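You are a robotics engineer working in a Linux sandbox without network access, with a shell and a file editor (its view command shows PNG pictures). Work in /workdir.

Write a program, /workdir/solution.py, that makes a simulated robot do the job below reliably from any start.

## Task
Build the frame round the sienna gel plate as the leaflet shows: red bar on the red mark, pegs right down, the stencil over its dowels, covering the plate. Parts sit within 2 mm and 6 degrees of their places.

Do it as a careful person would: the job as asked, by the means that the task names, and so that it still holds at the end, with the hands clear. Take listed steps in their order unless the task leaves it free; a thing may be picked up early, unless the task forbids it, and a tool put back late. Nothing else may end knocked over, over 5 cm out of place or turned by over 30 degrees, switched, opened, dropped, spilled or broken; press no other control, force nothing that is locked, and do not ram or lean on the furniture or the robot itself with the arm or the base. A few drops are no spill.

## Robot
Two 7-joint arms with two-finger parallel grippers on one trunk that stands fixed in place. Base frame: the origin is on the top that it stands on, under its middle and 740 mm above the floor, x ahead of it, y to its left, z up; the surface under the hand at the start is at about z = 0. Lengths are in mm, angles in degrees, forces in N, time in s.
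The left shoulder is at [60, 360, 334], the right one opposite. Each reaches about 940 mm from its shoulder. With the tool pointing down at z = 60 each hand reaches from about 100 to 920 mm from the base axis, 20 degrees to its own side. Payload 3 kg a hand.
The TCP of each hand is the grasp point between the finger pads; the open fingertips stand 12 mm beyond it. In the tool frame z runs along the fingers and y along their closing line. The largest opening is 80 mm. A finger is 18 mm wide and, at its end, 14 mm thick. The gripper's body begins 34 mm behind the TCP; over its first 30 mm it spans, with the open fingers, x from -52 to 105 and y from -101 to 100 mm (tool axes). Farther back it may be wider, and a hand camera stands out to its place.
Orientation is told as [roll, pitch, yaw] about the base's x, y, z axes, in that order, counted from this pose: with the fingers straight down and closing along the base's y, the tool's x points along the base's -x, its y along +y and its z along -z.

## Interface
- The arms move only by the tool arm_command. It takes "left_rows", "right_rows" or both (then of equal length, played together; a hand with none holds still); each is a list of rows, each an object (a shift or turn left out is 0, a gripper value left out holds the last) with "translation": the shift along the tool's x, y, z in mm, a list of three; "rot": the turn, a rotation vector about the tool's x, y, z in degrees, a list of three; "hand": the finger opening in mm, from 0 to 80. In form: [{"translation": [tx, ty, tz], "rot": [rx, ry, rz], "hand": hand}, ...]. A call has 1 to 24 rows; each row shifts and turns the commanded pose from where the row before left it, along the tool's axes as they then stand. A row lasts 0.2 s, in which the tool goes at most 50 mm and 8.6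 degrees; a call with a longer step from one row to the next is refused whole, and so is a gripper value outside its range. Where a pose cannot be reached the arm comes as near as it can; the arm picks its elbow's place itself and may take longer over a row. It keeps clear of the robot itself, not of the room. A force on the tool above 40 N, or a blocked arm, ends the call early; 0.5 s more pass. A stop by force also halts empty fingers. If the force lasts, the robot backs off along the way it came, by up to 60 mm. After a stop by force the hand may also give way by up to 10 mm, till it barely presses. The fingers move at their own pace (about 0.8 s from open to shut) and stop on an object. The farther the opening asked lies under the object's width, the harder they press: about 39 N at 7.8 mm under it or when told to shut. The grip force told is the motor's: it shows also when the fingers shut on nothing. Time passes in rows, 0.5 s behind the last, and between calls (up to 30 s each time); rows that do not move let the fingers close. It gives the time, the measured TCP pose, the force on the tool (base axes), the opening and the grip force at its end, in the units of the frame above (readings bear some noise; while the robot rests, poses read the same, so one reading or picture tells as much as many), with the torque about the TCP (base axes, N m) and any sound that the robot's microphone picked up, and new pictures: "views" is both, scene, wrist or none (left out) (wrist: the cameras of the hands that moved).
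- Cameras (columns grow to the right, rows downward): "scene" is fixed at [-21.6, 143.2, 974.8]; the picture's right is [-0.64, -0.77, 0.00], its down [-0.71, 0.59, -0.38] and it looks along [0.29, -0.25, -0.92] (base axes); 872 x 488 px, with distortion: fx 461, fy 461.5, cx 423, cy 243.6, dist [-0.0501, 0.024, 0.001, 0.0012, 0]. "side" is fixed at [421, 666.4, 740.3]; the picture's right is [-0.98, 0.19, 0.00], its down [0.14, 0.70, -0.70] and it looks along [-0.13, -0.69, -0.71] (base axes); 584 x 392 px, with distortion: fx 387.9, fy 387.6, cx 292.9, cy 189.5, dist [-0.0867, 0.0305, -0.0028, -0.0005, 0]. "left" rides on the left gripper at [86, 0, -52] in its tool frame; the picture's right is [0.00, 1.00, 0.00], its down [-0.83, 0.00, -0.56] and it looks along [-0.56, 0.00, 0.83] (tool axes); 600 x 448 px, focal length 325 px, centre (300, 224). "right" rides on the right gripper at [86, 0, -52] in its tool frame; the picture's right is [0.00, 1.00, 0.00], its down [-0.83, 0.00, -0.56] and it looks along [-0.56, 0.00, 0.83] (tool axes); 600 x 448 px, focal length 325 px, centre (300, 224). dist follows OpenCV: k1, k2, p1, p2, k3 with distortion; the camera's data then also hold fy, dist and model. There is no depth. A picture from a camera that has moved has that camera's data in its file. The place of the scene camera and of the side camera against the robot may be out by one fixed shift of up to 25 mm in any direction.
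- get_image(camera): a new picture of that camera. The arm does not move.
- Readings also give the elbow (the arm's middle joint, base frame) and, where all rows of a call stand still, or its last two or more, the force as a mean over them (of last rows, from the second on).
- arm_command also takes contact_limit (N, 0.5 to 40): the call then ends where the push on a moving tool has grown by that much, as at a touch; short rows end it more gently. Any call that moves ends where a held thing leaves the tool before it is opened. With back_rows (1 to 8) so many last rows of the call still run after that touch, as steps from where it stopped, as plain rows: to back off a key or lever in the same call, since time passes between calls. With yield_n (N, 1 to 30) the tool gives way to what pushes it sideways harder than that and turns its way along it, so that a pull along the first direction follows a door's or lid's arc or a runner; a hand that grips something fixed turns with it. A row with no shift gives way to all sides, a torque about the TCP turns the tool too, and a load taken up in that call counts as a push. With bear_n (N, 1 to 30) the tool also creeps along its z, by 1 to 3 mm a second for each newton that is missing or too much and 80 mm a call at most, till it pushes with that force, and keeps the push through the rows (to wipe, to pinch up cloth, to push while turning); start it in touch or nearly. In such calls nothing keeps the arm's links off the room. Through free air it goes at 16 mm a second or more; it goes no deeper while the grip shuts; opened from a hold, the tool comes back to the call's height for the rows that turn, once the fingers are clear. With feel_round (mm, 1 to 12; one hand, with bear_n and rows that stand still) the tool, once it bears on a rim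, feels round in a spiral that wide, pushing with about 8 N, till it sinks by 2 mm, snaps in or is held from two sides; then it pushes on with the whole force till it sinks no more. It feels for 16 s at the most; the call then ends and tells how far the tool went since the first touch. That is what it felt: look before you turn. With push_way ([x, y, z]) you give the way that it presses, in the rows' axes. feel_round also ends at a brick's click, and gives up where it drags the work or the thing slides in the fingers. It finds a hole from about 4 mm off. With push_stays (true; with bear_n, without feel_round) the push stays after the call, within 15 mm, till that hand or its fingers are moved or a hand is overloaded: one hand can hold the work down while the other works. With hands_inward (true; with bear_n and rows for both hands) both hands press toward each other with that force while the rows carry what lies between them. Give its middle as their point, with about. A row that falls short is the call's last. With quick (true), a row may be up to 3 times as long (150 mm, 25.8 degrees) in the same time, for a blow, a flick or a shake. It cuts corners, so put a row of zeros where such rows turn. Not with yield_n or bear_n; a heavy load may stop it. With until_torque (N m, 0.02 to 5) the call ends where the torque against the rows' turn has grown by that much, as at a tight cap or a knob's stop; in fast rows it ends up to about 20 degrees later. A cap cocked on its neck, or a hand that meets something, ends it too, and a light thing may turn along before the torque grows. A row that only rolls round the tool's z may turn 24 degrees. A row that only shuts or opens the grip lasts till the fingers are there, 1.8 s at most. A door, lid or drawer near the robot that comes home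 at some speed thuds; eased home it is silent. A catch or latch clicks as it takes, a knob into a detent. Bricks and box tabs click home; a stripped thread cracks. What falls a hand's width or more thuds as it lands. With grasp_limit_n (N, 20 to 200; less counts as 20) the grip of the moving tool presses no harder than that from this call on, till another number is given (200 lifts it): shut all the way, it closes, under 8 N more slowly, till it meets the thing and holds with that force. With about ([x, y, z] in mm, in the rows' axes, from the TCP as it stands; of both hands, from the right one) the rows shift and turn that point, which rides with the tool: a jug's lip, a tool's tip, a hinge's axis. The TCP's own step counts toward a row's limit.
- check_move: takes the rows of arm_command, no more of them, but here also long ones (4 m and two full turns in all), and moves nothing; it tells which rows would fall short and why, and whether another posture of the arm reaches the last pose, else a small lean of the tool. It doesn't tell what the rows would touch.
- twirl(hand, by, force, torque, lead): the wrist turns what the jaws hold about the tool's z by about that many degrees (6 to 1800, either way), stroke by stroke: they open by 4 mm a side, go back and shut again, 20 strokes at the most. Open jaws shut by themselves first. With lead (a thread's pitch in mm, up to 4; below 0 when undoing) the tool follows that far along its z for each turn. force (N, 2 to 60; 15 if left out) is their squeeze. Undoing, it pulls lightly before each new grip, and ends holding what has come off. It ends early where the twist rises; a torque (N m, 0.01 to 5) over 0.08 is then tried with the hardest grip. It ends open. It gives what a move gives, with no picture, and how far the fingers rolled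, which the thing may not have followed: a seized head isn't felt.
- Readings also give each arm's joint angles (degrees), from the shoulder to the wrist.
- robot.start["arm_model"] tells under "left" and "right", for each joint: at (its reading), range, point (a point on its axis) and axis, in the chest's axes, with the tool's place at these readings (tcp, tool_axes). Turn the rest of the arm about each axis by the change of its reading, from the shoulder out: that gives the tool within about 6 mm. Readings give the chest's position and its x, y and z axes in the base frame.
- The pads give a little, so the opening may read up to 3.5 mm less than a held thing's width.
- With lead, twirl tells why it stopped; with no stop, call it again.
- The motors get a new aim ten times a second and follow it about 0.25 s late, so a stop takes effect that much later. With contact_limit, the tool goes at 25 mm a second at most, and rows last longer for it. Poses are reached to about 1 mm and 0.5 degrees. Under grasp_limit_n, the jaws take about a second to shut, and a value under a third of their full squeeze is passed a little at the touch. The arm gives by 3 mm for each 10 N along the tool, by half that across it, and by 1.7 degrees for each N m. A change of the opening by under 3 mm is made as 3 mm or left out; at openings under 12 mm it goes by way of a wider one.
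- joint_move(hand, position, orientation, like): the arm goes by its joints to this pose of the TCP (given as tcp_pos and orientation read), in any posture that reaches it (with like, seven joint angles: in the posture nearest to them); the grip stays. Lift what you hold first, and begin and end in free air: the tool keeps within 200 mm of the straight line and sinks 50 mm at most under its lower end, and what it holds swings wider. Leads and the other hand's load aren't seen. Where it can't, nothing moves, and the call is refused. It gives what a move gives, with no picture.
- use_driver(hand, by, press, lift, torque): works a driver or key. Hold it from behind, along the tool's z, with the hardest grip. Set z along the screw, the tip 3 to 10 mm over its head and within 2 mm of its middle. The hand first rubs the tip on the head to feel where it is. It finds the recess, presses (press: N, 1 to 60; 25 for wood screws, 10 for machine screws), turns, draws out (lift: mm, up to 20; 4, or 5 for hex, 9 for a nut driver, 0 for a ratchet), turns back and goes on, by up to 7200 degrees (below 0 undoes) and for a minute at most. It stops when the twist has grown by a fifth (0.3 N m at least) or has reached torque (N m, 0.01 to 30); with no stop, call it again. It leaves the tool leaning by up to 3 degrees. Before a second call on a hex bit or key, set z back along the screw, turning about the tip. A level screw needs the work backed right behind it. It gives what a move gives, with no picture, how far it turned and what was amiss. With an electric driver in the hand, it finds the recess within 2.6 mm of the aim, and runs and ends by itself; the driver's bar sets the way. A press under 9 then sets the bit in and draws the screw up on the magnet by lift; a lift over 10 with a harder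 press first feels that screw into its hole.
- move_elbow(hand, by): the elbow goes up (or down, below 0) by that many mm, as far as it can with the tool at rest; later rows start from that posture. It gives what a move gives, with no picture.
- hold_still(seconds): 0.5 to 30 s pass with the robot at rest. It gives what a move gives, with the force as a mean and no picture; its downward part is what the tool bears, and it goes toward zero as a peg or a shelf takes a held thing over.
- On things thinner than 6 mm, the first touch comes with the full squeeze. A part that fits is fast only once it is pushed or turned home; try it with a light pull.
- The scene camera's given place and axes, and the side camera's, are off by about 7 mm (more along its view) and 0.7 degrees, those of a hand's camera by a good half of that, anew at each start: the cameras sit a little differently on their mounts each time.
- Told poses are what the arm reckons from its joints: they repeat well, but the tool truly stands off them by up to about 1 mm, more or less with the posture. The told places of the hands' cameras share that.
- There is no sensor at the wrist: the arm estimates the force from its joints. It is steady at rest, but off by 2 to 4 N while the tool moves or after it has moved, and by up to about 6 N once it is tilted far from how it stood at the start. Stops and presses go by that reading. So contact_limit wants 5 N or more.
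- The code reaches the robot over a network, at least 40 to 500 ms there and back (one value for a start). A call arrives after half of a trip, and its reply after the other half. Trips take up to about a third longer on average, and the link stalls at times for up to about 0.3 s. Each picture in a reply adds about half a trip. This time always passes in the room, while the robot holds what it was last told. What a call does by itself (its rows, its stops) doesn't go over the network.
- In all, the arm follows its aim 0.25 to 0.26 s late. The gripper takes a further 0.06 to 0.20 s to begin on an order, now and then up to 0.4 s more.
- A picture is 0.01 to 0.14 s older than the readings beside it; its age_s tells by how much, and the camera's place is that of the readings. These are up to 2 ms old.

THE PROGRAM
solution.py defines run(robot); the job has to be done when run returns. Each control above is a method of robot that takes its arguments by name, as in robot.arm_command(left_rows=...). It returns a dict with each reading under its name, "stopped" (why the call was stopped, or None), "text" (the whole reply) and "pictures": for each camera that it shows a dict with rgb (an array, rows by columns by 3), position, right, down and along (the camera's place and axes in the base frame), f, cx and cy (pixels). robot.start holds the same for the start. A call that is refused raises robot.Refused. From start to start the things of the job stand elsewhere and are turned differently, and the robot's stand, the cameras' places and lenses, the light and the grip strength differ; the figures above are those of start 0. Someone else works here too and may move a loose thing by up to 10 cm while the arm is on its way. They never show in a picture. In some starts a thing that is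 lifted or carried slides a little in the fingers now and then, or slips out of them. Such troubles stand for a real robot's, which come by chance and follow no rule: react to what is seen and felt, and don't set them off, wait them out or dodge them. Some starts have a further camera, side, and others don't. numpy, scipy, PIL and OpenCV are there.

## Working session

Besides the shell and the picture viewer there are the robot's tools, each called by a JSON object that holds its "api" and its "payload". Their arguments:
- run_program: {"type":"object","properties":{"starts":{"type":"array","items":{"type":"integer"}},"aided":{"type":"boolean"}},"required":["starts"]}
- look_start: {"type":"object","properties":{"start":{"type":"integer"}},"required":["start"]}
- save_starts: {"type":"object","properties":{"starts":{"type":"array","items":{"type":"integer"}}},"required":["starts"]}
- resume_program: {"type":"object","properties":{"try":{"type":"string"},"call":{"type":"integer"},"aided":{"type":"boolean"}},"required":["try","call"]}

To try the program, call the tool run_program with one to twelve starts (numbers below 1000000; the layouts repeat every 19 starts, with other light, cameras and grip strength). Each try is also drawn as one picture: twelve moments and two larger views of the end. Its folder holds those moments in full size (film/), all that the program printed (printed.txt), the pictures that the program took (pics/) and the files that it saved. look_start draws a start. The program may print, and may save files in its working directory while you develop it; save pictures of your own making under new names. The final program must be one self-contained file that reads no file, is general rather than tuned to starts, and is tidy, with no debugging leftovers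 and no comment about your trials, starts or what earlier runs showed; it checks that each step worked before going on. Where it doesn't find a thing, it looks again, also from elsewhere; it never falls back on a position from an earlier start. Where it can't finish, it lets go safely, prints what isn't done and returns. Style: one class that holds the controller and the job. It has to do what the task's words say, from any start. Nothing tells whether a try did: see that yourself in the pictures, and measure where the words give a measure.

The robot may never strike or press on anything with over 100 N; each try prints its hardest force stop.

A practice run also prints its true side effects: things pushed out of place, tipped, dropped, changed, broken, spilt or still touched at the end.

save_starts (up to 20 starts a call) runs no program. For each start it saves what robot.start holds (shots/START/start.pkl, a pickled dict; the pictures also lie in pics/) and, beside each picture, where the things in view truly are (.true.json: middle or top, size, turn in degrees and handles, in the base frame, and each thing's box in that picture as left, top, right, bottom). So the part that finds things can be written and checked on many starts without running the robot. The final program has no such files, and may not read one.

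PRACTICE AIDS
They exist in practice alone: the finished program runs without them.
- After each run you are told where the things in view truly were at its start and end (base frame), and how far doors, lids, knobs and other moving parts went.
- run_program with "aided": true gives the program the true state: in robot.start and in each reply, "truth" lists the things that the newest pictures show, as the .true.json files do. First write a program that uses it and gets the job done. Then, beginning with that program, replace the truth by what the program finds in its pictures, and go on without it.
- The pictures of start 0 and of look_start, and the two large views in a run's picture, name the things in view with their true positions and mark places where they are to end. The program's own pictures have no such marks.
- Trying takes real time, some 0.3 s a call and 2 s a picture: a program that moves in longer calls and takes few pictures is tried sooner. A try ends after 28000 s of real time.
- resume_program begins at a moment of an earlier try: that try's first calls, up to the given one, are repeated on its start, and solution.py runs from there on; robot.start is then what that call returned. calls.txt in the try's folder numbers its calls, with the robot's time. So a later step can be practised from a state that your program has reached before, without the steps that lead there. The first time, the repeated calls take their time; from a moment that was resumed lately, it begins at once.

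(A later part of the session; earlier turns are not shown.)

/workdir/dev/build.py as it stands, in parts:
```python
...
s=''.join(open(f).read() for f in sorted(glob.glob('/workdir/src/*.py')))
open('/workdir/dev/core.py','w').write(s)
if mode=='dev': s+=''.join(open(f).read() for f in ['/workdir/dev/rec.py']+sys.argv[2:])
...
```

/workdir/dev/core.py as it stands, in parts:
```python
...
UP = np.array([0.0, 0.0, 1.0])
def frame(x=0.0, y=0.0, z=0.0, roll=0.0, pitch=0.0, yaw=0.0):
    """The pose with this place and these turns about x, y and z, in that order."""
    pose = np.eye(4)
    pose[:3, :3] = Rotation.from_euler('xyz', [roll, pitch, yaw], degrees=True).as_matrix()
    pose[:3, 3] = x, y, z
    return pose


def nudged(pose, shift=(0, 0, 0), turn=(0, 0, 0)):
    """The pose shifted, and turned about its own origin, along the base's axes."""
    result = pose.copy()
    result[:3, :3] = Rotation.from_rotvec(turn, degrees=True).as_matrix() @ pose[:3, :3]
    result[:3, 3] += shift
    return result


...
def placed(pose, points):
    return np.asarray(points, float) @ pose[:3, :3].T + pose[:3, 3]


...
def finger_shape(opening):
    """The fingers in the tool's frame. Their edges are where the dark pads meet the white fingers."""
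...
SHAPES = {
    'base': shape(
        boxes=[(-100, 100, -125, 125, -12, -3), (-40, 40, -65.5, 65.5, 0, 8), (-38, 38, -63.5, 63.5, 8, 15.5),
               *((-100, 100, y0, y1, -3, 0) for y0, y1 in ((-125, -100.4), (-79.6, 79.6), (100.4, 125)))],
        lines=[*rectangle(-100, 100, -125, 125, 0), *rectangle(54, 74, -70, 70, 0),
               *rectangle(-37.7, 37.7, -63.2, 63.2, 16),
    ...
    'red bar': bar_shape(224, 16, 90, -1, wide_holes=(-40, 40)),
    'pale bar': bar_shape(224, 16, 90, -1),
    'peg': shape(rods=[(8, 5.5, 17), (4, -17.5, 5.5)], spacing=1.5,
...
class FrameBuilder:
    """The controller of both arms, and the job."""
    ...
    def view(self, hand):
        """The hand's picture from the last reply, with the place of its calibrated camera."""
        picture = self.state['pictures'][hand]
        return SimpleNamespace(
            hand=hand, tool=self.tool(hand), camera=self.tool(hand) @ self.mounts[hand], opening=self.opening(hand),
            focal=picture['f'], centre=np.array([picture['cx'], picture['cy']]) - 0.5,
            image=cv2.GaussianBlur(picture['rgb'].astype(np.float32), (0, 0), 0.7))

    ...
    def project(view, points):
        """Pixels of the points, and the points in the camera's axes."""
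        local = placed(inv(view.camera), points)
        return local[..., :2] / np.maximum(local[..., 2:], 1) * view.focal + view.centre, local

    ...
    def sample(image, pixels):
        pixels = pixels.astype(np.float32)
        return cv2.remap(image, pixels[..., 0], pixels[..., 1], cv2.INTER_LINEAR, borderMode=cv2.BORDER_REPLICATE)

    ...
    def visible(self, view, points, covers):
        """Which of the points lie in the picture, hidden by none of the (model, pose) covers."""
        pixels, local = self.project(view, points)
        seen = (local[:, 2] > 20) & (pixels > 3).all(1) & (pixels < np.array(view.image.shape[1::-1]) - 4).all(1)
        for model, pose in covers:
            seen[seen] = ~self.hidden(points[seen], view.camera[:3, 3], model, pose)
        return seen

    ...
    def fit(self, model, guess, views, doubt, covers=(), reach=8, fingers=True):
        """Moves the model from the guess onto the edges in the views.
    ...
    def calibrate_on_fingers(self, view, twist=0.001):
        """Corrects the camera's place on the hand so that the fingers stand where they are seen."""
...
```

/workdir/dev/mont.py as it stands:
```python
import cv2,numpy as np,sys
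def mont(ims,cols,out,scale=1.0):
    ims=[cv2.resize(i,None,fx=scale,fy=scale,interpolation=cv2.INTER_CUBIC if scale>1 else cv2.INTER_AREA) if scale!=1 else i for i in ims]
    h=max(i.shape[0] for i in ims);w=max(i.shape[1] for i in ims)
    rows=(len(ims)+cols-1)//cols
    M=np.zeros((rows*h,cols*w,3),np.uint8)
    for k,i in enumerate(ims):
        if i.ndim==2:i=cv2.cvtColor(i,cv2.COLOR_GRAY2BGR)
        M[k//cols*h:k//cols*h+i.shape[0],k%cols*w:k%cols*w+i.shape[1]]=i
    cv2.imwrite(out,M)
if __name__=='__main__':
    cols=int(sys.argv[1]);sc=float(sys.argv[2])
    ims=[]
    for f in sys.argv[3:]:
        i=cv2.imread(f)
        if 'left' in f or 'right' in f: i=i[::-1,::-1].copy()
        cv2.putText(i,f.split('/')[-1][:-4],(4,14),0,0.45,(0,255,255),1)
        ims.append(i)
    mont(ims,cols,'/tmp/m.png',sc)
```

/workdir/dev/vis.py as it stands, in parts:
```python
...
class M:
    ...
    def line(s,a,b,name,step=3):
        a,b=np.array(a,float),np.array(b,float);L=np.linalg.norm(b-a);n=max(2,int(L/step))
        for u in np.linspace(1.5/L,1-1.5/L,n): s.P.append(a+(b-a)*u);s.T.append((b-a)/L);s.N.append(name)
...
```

{"api": "run_program", "payload": {"starts": [31,33,34,35,37], "aided": true}}

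```text
start 31: the program ran to its end; ended at 18 s after 7 calls; force stops 0; side effects: none; picture: runs/021_start31/film.png
truly, at the start (base frame, mm): dark side bar middle [385.0, 183.0, 22.0], turned -88.0 degrees; dark side bar middle [385.0, -167.0, 22.0], turned -92.0 degrees; pale front bar middle [385.0, -227.0, 20.0], turned 1.0 degrees; red back bar middle [385.0, -287.0, 20.0], turned -1.0 degrees; yellow peg middle [245.0, -167.0, 30.0], turned -90.0 degrees; yellow peg middle [245.0, -217.0, 30.0], turned -90.0 degrees; yellow peg middle [245.0, -267.0, 30.0], turned -90.0 degrees; yellow peg middle [245.0, -317.0, 30.0], turned -90.0 degrees; register dowel middle [284.0, 222.0, 30.0], turned -55.0 degrees; register dowel middle [240.0, 297.0, 30.0], turned -136.0 degrees; framed pebble stencil middle [424.0, 362.0, 22.0], turned 1.0 degrees; frame leaflet middle [620.0, 8.0, 133.0], turned -90.0 degrees; frame project board middle [355.0, 8.0, 16.0], turned -90.0 degrees; spotted cloth middle [332.0, 521.0, 15.0], its own corners [[468.0, 591.0, 1.0], [253.0, 601.0, 1.0], [205.0, 443.0, 1.0], [448.0, 453.0, 2.0]], 38% lying open; gel plate base middle [320.0, 8.0, 26.0], turned -90.0 degrees
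truly, at the end (base frame, mm): dark side bar middle [385.0, 183.0, 22.0], turned -88.0 degrees; dark side bar middle [385.0, -167.0, 22.0], turned -92.0 degrees; pale front bar middle [385.0, -227.0, 20.0], turned 1.0 degrees; red back bar middle [385.0, -287.0, 20.0], turned -1.0 degrees; yellow peg middle [245.0, -167.0, 30.0], turned -90.0 degrees; yellow peg middle [245.0, -217.0, 30.0], turned -90.0 degrees; yellow peg middle [245.0, -267.0, 30.0], turned -90.0 degrees; yellow peg middle [245.0, -317.0, 30.0], turned -90.0 degrees; register dowel middle [284.0, 222.0, 30.0], turned -55.0 degrees; register dowel middle [240.0, 297.0, 30.0], turned -136.0 degrees; framed pebble stencil middle [424.0, 362.0, 22.0], turned 1.0 degrees; gel plate base middle [320.0, 8.0, 26.0], turned -90.0 degrees; frame project board middle [355.0, 8.0, 16.0], turned -90.0 degrees; frame leaflet middle [620.0, 8.0, 133.0], turned -90.0 degrees; teal t-shirt middle [329.0, -496.0, 32.0], its own corners (two of the hem, then the upper outer ends) [[242.0, -503.0, 2.0], [314.0, -491.0, 1.0], [374.0, -594.0, 1.0], [270.0, -420.0, 1.0]], the middle of its top edge [416.0, -519.0, 2.0], 21% lying open
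calib right 0.8813533731168781 [-0.07  0.39  0.22  0.07  0.03  0.03]
calib left 0.8359505749535694 [ 0.17  0.47 -0.04 -0.09  0.    0.1 ]
cpu 2 s

start 33: the program ran to its end; ended at 19 s after 7 calls; force stops 0; side effects: none; picture: runs/021_start33/film.png
truly, at the start (base frame, mm): dark side bar middle [420.0, 118.0, 22.0], turned -96.0 degrees; dark side bar middle [385.0, -267.0, 22.0], turned -92.0 degrees; pale front bar middle [385.0, -327.0, 20.0], turned 1.0 degrees; red back bar middle [414.0, -418.0, 20.0], turned 161.0 degrees; yellow peg middle [245.0, -267.0, 30.0], turned -90.0 degrees; yellow peg middle [245.0, -317.0, 30.0], turned -90.0 degrees; yellow peg middle [245.0, -367.0, 30.0], turned -90.0 degrees; yellow peg middle [245.0, -417.0, 30.0], turned -90.0 degrees; register dowel middle [245.0, 98.0, 30.0], turned -90.0 degrees; register dowel middle [279.0, 202.0, 30.0], turned -7.0 degrees; framed pebble stencil middle [486.0, 219.0, 19.0], turned 94.0 degrees; frame leaflet middle [620.0, -92.0, 133.0], turned -90.0 degrees; teal t-shirt middle [329.0, -596.0, 32.0], its own corners (two of the hem, then the upper outer ends) [[242.0, -603.0, 2.0], [314.0, -591.0, 1.0], [374.0, -694.0, 1.0], [270.0, -520.0, 1.0]], the middle of its top edge [416.0, -619.0, 2.0], 21% lying open; frame project board middle [355.0, -92.0, 16.0], turned -90.0 degrees; gel plate base middle [320.0, -92.0, 26.0], turned -90.0 degrees
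truly, at the end (base frame, mm): dark side bar middle [420.0, 118.0, 22.0], turned -96.0 degrees; dark side bar middle [385.0, -267.0, 22.0], turned -92.0 degrees; pale front bar middle [385.0, -327.0, 20.0], turned 1.0 degrees; red back bar middle [414.0, -418.0, 20.0], turned 161.0 degrees; yellow peg middle [245.0, -267.0, 30.0], turned -90.0 degrees; yellow peg middle [245.0, -317.0, 30.0], turned -90.0 degrees; yellow peg middle [245.0, -367.0, 30.0], turned -90.0 degrees; yellow peg middle [245.0, -417.0, 30.0], turned -90.0 degrees; register dowel middle [245.0, 98.0, 30.0], turned -90.0 degrees; register dowel middle [279.0, 202.0, 30.0], turned -7.0 degrees; framed pebble stencil middle [486.0, 219.0, 19.0], turned 94.0 degrees; gel plate base middle [320.0, -92.0, 26.0], turned -90.0 degrees; frame project board middle [355.0, -92.0, 16.0], turned -90.0 degrees; frame leaflet middle [620.0, -92.0, 133.0], turned -90.0 degrees; teal t-shirt middle [329.0, -596.0, 32.0], its own corners (two of the hem, then the upper outer ends) [[242.0, -603.0, 2.0], [314.0, -591.0, 1.0], [374.0, -694.0, 1.0], [270.0, -520.0, 1.0]], the middle of its top edge [416.0, -619.0, 2.0], 21% lying open
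calib right 0.9085462988267625 [-0.12  0.55  0.08  0.13  0.    0.02]
calib left 0.8473950874934683 [-0.71 -0.23 -0.38 -0.18  0.   -0.18]
cpu 1 s

start 34: the program ran to its end; ended at 20 s after 7 calls; force stops 0; side effects: none; picture: runs/021_start34/film.png
truly, at the start (base frame, mm): dark side bar middle [385.0, 83.0, 22.0], turned -88.0 degrees; dark side bar middle [385.0, -267.0, 22.0], turned -92.0 degrees; pale front bar middle [385.0, -327.0, 20.0], turned 1.0 degrees; red back bar middle [385.0, -387.0, 20.0], turned -1.0 degrees; yellow peg middle [245.0, -267.0, 30.0], turned -90.0 degrees; yellow peg middle [245.0, -317.0, 30.0], turned -90.0 degrees; yellow peg middle [245.0, -367.0, 30.0], turned -90.0 degrees; yellow peg middle [258.0, -455.0, 30.0], turned 46.0 degrees; register dowel middle [177.0, 57.0, 18.0], turned 34.0 degrees; register dowel middle [170.0, 205.0, 18.0], turned 47.0 degrees; framed pebble stencil middle [404.0, 191.0, 19.0], turned -85.0 degrees; frame leaflet middle [620.0, -92.0, 133.0], turned -90.0 degrees; teal t-shirt middle [329.0, -596.0, 32.0], its own corners (two of the hem, then the upper outer ends) [[241.0, -604.0, 2.0], [314.0, -591.0, 1.0], [374.0, -694.0, 1.0], [270.0, -520.0, 1.0]], the middle of its top edge [416.0, -619.0, 2.0], 21% lying open; frame project board middle [355.0, -92.0, 16.0], turned -90.0 degrees; gel plate base middle [320.0, -92.0, 26.0], turned -90.0 degrees
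truly, at the end (base frame, mm): dark side bar middle [385.0, 83.0, 22.0], turned -88.0 degrees; dark side bar middle [385.0, -267.0, 22.0], turned -92.0 degrees; pale front bar middle [385.0, -327.0, 20.0], turned 1.0 degrees; red back bar middle [385.0, -387.0, 20.0], turned -1.0 degrees; yellow peg middle [245.0, -267.0, 30.0], turned -90.0 degrees; yellow peg middle [245.0, -317.0, 30.0], turned -90.0 degrees; yellow peg middle [245.0, -367.0, 30.0], turned -90.0 degrees; yellow peg middle [258.0, -455.0, 30.0], turned 46.0 degrees; register dowel middle [177.0, 57.0, 18.0], turned 34.0 degrees; register dowel middle [170.0, 205.0, 18.0], turned 47.0 degrees; framed pebble stencil middle [404.0, 191.0, 19.0], turned -85.0 degrees; gel plate base middle [320.0, -92.0, 26.0], turned -90.0 degrees; frame project board middle [355.0, -92.0, 16.0], turned -90.0 degrees; frame leaflet middle [620.0, -92.0, 133.0], turned -90.0 degrees; teal t-shirt middle [329.0, -596.0, 32.0], its own corners (two of the hem, then the upper outer ends) [[241.0, -604.0, 2.0], [314.0, -591.0, 1.0], [374.0, -694.0, 1.0], [270.0, -520.0, 1.0]], the middle of its top edge [416.0, -619.0, 2.0], 21% lying open
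calib right 0.8795767874347885 [0.02 0.23 0.05 0.13 0.01 0.03]
calib left 0.8362930049297168 [-0.43  0.24  0.53 -0.09 -0.    0.18]
cpu 1 s

start 35: the program ran to its end; ended at 23 s after 7 calls; force stops 0; side effects: none; picture: runs/021_start35/film.png
truly, at the start (base frame, mm): dark side bar middle [385.0, 33.0, 22.0], turned -88.0 degrees; dark side bar middle [385.0, -317.0, 22.0], turned -92.0 degrees; pale front bar middle [385.0, -377.0, 20.0], turned 1.0 degrees; red back bar middle [385.0, -437.0, 20.0], turned -1.0 degrees; yellow peg middle [245.0, -317.0, 30.0], turned -90.0 degrees; yellow peg middle [245.0, -367.0, 30.0], turned -90.0 degrees; yellow peg middle [245.0, -417.0, 30.0], turned -90.0 degrees; yellow peg middle [245.0, -467.0, 30.0], turned -90.0 degrees; register dowel middle [154.0, 22.0, 18.0], turned 72.0 degrees; register dowel middle [279.0, 143.0, 30.0], turned 37.0 degrees; framed pebble stencil middle [438.0, 150.0, 19.0], turned 7.0 degrees; frame leaflet middle [620.0, -142.0, 133.0], turned -90.0 degrees; teal t-shirt middle [329.0, -646.0, 32.0], its own corners (two of the hem, then the upper outer ends) [[241.0, -654.0, 2.0], [314.0, -641.0, 1.0], [374.0, -744.0, 1.0], [270.0, -570.0, 1.0]], the middle of its top edge [416.0, -669.0, 2.0], 21% lying open; gel plate base middle [320.0, -142.0, 26.0], turned -90.0 degrees; frame project board middle [355.0, -142.0, 16.0], turned -90.0 degrees
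truly, at the end (base frame, mm): dark side bar middle [385.0, 33.0, 22.0], turned -88.0 degrees; dark side bar middle [385.0, -317.0, 22.0], turned -92.0 degrees; pale front bar middle [385.0, -377.0, 20.0], turned 1.0 degrees; red back bar middle [385.0, -437.0, 20.0], turned -1.0 degrees; yellow peg middle [245.0, -317.0, 30.0], turned -90.0 degrees; yellow peg middle [245.0, -367.0, 30.0], turned -90.0 degrees; yellow peg middle [245.0, -417.0, 30.0], turned -90.0 degrees; yellow peg middle [245.0, -467.0, 30.0], turned -90.0 degrees; register dowel middle [154.0, 22.0, 18.0], turned 72.0 degrees; register dowel middle [279.0, 143.0, 30.0], turned 37.0 degrees; framed pebble stencil middle [438.0, 150.0, 19.0], turned 7.0 degrees; gel plate base middle [320.0, -142.0, 26.0], turned -90.0 degrees; frame project board middle [355.0, -142.0, 16.0], turned -90.0 degrees; frame leaflet middle [620.0, -142.0, 133.0], turned -90.0 degrees; teal t-shirt middle [329.0, -646.0, 32.0], its own corners (two of the hem, then the upper outer ends) [[241.0, -654.0, 2.0], [314.0, -641.0, 1.0], [374.0, -744.0, 1.0], [270.0, -570.0, 1.0]], the middle of its top edge [416.0, -669.0, 2.0], 21% lying open
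calib right 0.8654656778226759 [-0.47 -0.58 -0.28  0.02  0.01  0.44]
calib left 0.8712589386593192 [-0.16 -0.24  0.5  -0.11  0.01  0.1 ]
cpu 1 s

start 37: the program ran to its end; ended at 19 s after 7 calls; force stops 0; side effects: none; picture: runs/021_start37/film.png
truly, at the start (base frame, mm): dark side bar middle [385.0, 183.0, 22.0], turned -88.0 degrees; dark side bar middle [385.0, -167.0, 22.0], turned -92.0 degrees; pale front bar middle [385.0, -227.0, 20.0], turned 1.0 degrees; red back bar middle [431.0, -327.0, 20.0], turned 7.0 degrees; yellow peg middle [245.0, -167.0, 30.0], turned -90.0 degrees; yellow peg middle [245.0, -217.0, 30.0], turned -90.0 degrees; yellow peg middle [245.0, -267.0, 30.0], turned -90.0 degrees; yellow peg middle [245.0, -317.0, 30.0], turned -90.0 degrees; register dowel middle [254.0, 163.0, 30.0], turned 104.0 degrees; register dowel middle [186.0, 268.0, 6.0], turned -89.0 degrees; framed pebble stencil middle [393.0, 297.0, 19.0], turned -89.0 degrees; frame leaflet middle [620.0, 8.0, 133.0], turned -90.0 degrees; teal t-shirt middle [329.0, -496.0, 32.0], its own corners (two of the hem, then the upper outer ends) [[241.0, -504.0, 2.0], [314.0, -491.0, 1.0], [374.0, -594.0, 1.0], [270.0, -420.0, 1.0]], the middle of its top edge [416.0, -519.0, 2.0], 21% lying open; frame project board middle [355.0, 8.0, 16.0], turned -90.0 degrees; gel plate base middle [320.0, 8.0, 26.0], turned -90.0 degrees
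truly, at the end (base frame, mm): dark side bar middle [385.0, 183.0, 22.0], turned -88.0 degrees; dark side bar middle [385.0, -167.0, 22.0], turned -92.0 degrees; pale front bar middle [385.0, -227.0, 20.0], turned 1.0 degrees; red back bar middle [431.0, -327.0, 20.0], turned 7.0 degrees; yellow peg middle [245.0, -167.0, 30.0], turned -90.0 degrees; yellow peg middle [245.0, -217.0, 30.0], turned -90.0 degrees; yellow peg middle [245.0, -267.0, 30.0], turned -90.0 degrees; yellow peg middle [245.0, -317.0, 30.0], turned -90.0 degrees; register dowel middle [254.0, 163.0, 30.0], turned 104.0 degrees; register dowel middle [186.0, 268.0, 6.0], turned -89.0 degrees; framed pebble stencil middle [393.0, 297.0, 19.0], turned -89.0 degrees; gel plate base middle [320.0, 8.0, 26.0], turned -90.0 degrees; frame project board middle [355.0, 8.0, 16.0], turned -90.0 degrees; frame leaflet middle [620.0, 8.0, 133.0], turned -90.0 degrees; teal t-shirt middle [329.0, -496.0, 32.0], its own corners (two of the hem, then the upper outer ends) [[241.0, -504.0, 2.0], [314.0, -491.0, 1.0], [374.0, -594.0, 1.0], [270.0, -420.0, 1.0]], the middle of its top edge [416.0, -519.0, 2.0], 21% lying open
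calib right 0.7936125639146697 [0.58 0.21 0.33 0.04 0.02 0.05]
calib left 0.7952720901769292 [ 0.13 -0.36  0.63 -0.13  0.02  0.06]
cpu 1 s
```

```bash
cd /workdir && python - <<'E'
import pickle,sys,cv2,numpy as np
sys.path.insert(0,'dev')
from mont import mont
ims=[]
for r in ('020_start21','020_start26','021_start34'):
    L=pickle.load(open(f'runs/{r}/log.pkl','rb'))
    for i,h in ((6,'left'),(2,'right'),(4,'right')):
        ims.append(L[i][2]['pictures'][h]['rgb'][::-1,::-1,::-1].copy())
mont(ims,3,'/tmp/m.png')
E
```

```text
(no output)
```

View /tmp/m.png

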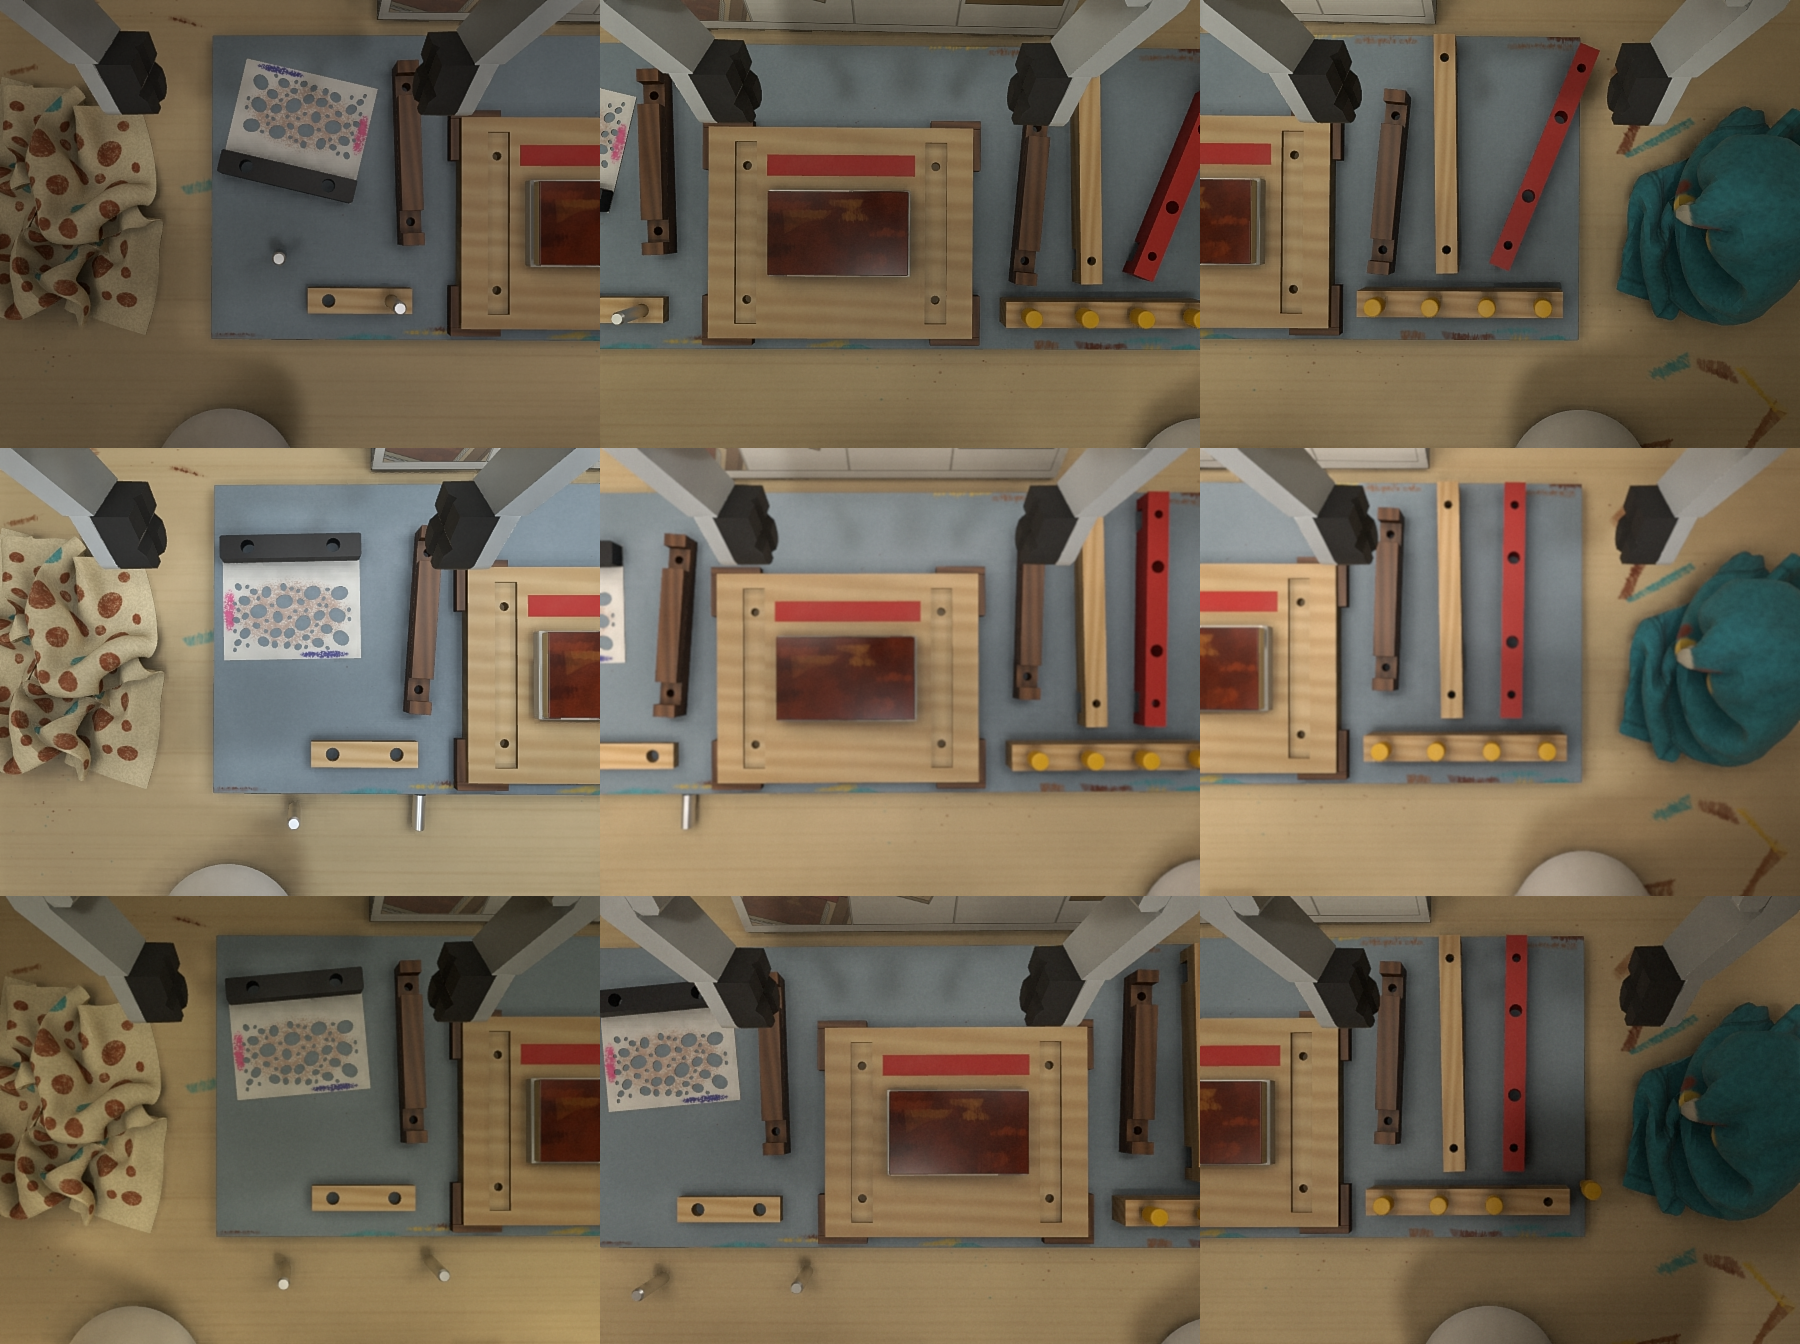

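```bash
cd /workdir && cat > dev/data.py <<'E'
import pickle,glob,sys,os
sys.path.insert(0,'/workdir/dev')
from core import *
class R: pass
KINDS={'dark side bar':'side bar','pale front bar':'pale bar','red back bar':'red bar','yellow peg':'peg','register dowel':'dowel','framed pebble stencil':'stencil'}
def true_parts(replies):
    out=[]
    for r in replies:
        for t in r.get('truth',[]):
            k=KINDS.get(t['name'])
            if not k: continue
            c=np.array(t['centre'],float)
            if k=='side bar': P=frame(c[0],c[1],c[2]-.5,yaw=t['yaw']+90)
            elif 'bar' in k: P=frame(*c,yaw=t['yaw'])
            elif k=='stencil': P=frame(*c,yaw=t['yaw']+180)@frame(roll=t['tilt'])@frame(0,-47,-.5)
            elif t['tilt']>45: P=frame(*c,pitch=90,yaw=t['yaw']+90)
            else: P=frame(c[0],c[1],c[2]-.5*(k=='peg'))
            if not any(k==k2 and norm(P[:3,3]-Q[:3,3])<5 for k2,Q in out): out.append((k,P))
    return out
def surveys():
    for d in sorted(glob.glob('/workdir/runs/02[01]_start*')):
        L=pickle.load(open(d+'/log.pkl','rb'))
        r=R(); r.start=L[0][2]; b=FrameBuilder(r)
        by=[t for i in (2,3) for t in L[i][2]['truth'] if 'base' in t['name']][0]['centre'][1]
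        raw={}
        b.state=L[2][2]; raw=b.view('right')
        for i,h in ((3,'right'),(7,'left')):
            b.state=L[i][2]; v=b.view(h); b.calibrate_on_fingers(v)
            T,q=b.fit(SHAPES['base'],frame(320,by,24),[v],(5,5,5,1,1,1))
            v.camera=nudged(v.camera,turn=np.degrees(np.cross(T[:3,2],UP))); b.calibrate_on_fingers(v,.5)
        V={}
        for i,h in ((2,'right'),(3,'right'),(4,'right'),(6,'left'),(7,'left')):
            b.state=L[i][2]; V[i]=b.view(h)
        V['raw']=raw
        yield int(d.split('start')[1]),b,frame(320,by,24),V,true_parts([l[2] for l in L[1:]])
E
python - <<'E'
import sys; sys.path.insert(0,'/workdir/dev')
from data import *
from collections import defaultdict
from mont import mont
np.set_printoptions(precision=2,suppress=True)
S=defaultdict(list); O=[]
def col(b,v,P):
    ok=b.visible(v,P,[(finger_shape(80)[0],v.tool)])
    if ok.sum()<len(P)*.6: return None
    c=np.log(np.median(b.sample(v.image,b.project(v,P[ok])[0][None])[0],0)+4)
    return np.array([c[0]-c[1],c[2]-c[1],c.mean()])
g=lambda xs,ys,z: np.array(list(product(xs,ys,[z])),float)
for s,b,B,V,parts in surveys():
    for i,c in ((4,3),(6,7)):
        v=V[i]; wood=col(b,V[c],placed(B,g([-90,-75,90],np.arange(-70,71,10),0)))
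        wood[2]=np.log(np.median(v.image.mean(2))+4)
        S['woodabs'].append(wood)
        for k,P in parts:
            top={'side bar':9.5,'red bar':8,'pale bar':8,'stencil':6,'peg':17.5,'dowel':18}[k]
            pts=g(np.arange(-30,31,5),[-4,0,4],top) if k not in('peg','dowel') else g([-2,0,2],[-2,0,2],top)
            if abs(P[2,2])<.5: k='lying'; pts=g([-6],[-3,-1.5,0,1.5,3],0).repeat(5,0)+np.tile(g([0],[0],1)*np.arange(-12,13,6)[:,None],(5,1))
            c_=col(b,v,placed(P,pts))
            if c_ is not None: S[k].append(c_-wood)
        for k,pts in (('board',g([100,130,160],[-100,0,100],-12)+[0,0,0]),('table',g([-160,-190],np.arange(-300,301,50)*.5+(200 if i==6 else -200),-24))):
            c_=col(b,V[c] if k=='board' else v,placed(B,pts))
            if c_ is not None: S[k].append(c_-wood)
    if s in(19,29):
        for i,y0,z in ((4,-370,8),(6,90,-4)):
            xs,ys=np.meshgrid(np.arange(-20,-130,-.4),np.arange(y0+280,y0,-.4),indexing='ij')
            im=b.sample(V[i].image,b.project(V[i],placed(B,np.dstack([xs,ys,xs*0+z])))[0])
            im=np.clip(im*1.5,0,255).astype(np.uint8)[...,::-1].copy()
            for y in range(y0,y0+280,20): cv2.putText(im,str(y),(int((y0+280-y)/.4),12),0,.35,(0,255,255)); cv2.line(im,(int((y0+280-y)/.4),0),(int((y0+280-y)/.4),280),(0,160,160))
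            for x in range(-20,-130,-20): cv2.putText(im,str(x),(0,int((-20-x)/.4)+10),0,.35,(0,255,255)); cv2.line(im,(0,int((-20-x)/.4)),(700,int((-20-x)/.4)),(0,160,160))
            O.append(im)
for k,a in S.items():
    a=np.array(a); print(k,len(a),'med',np.median(a,0),'min',a.min(0),'max',a.max(0))
mont(O,2,'/tmp/m.png')
E
```

```text
woodabs 34 med [ 0.18 -0.31  4.6 ] min [ 0.04 -0.4   4.38] max [ 0.25 -0.21  4.93]
side bar 34 med [ 0.06  0.12 -0.23] min [ 0.03  0.08 -0.44] max [ 0.09  0.16 -0.08]
pale bar 17 med [ 0.03 -0.05  0.3 ] min [ 0.02 -0.06  0.27] max [ 0.04 -0.03  0.35]
red bar 17 med [ 0.81  0.21 -0.27] min [ 0.75  0.18 -0.42] max [ 0.88  0.23 -0.22]
peg 68 med [ 0.08 -0.54  0.18] min [ 0.05 -1.34 -0.54] max [ 0.16 -0.35  0.31]
board 34 med [-0.24  0.17  0.03] min [-0.26  0.05 -0.15] max [-0.23  0.31  0.27]
table 34 med [-0.03  0.02  0.16] min [-0.04  0.    0.  ] max [-0.01  0.08  0.32]
dowel 32 med [-0.17  0.28  0.72] min [-0.21  0.26  0.26] max [-0.14  0.36  0.91]
stencil 16 med [-0.14  0.27 -0.74] min [-0.17  0.25 -1.13] max [-0.11  0.28 -0.6 ]
lying 2 med [-0.15  0.23  0.39] min [-0.16  0.22  0.39] max [-0.13  0.24  0.4 ]
```

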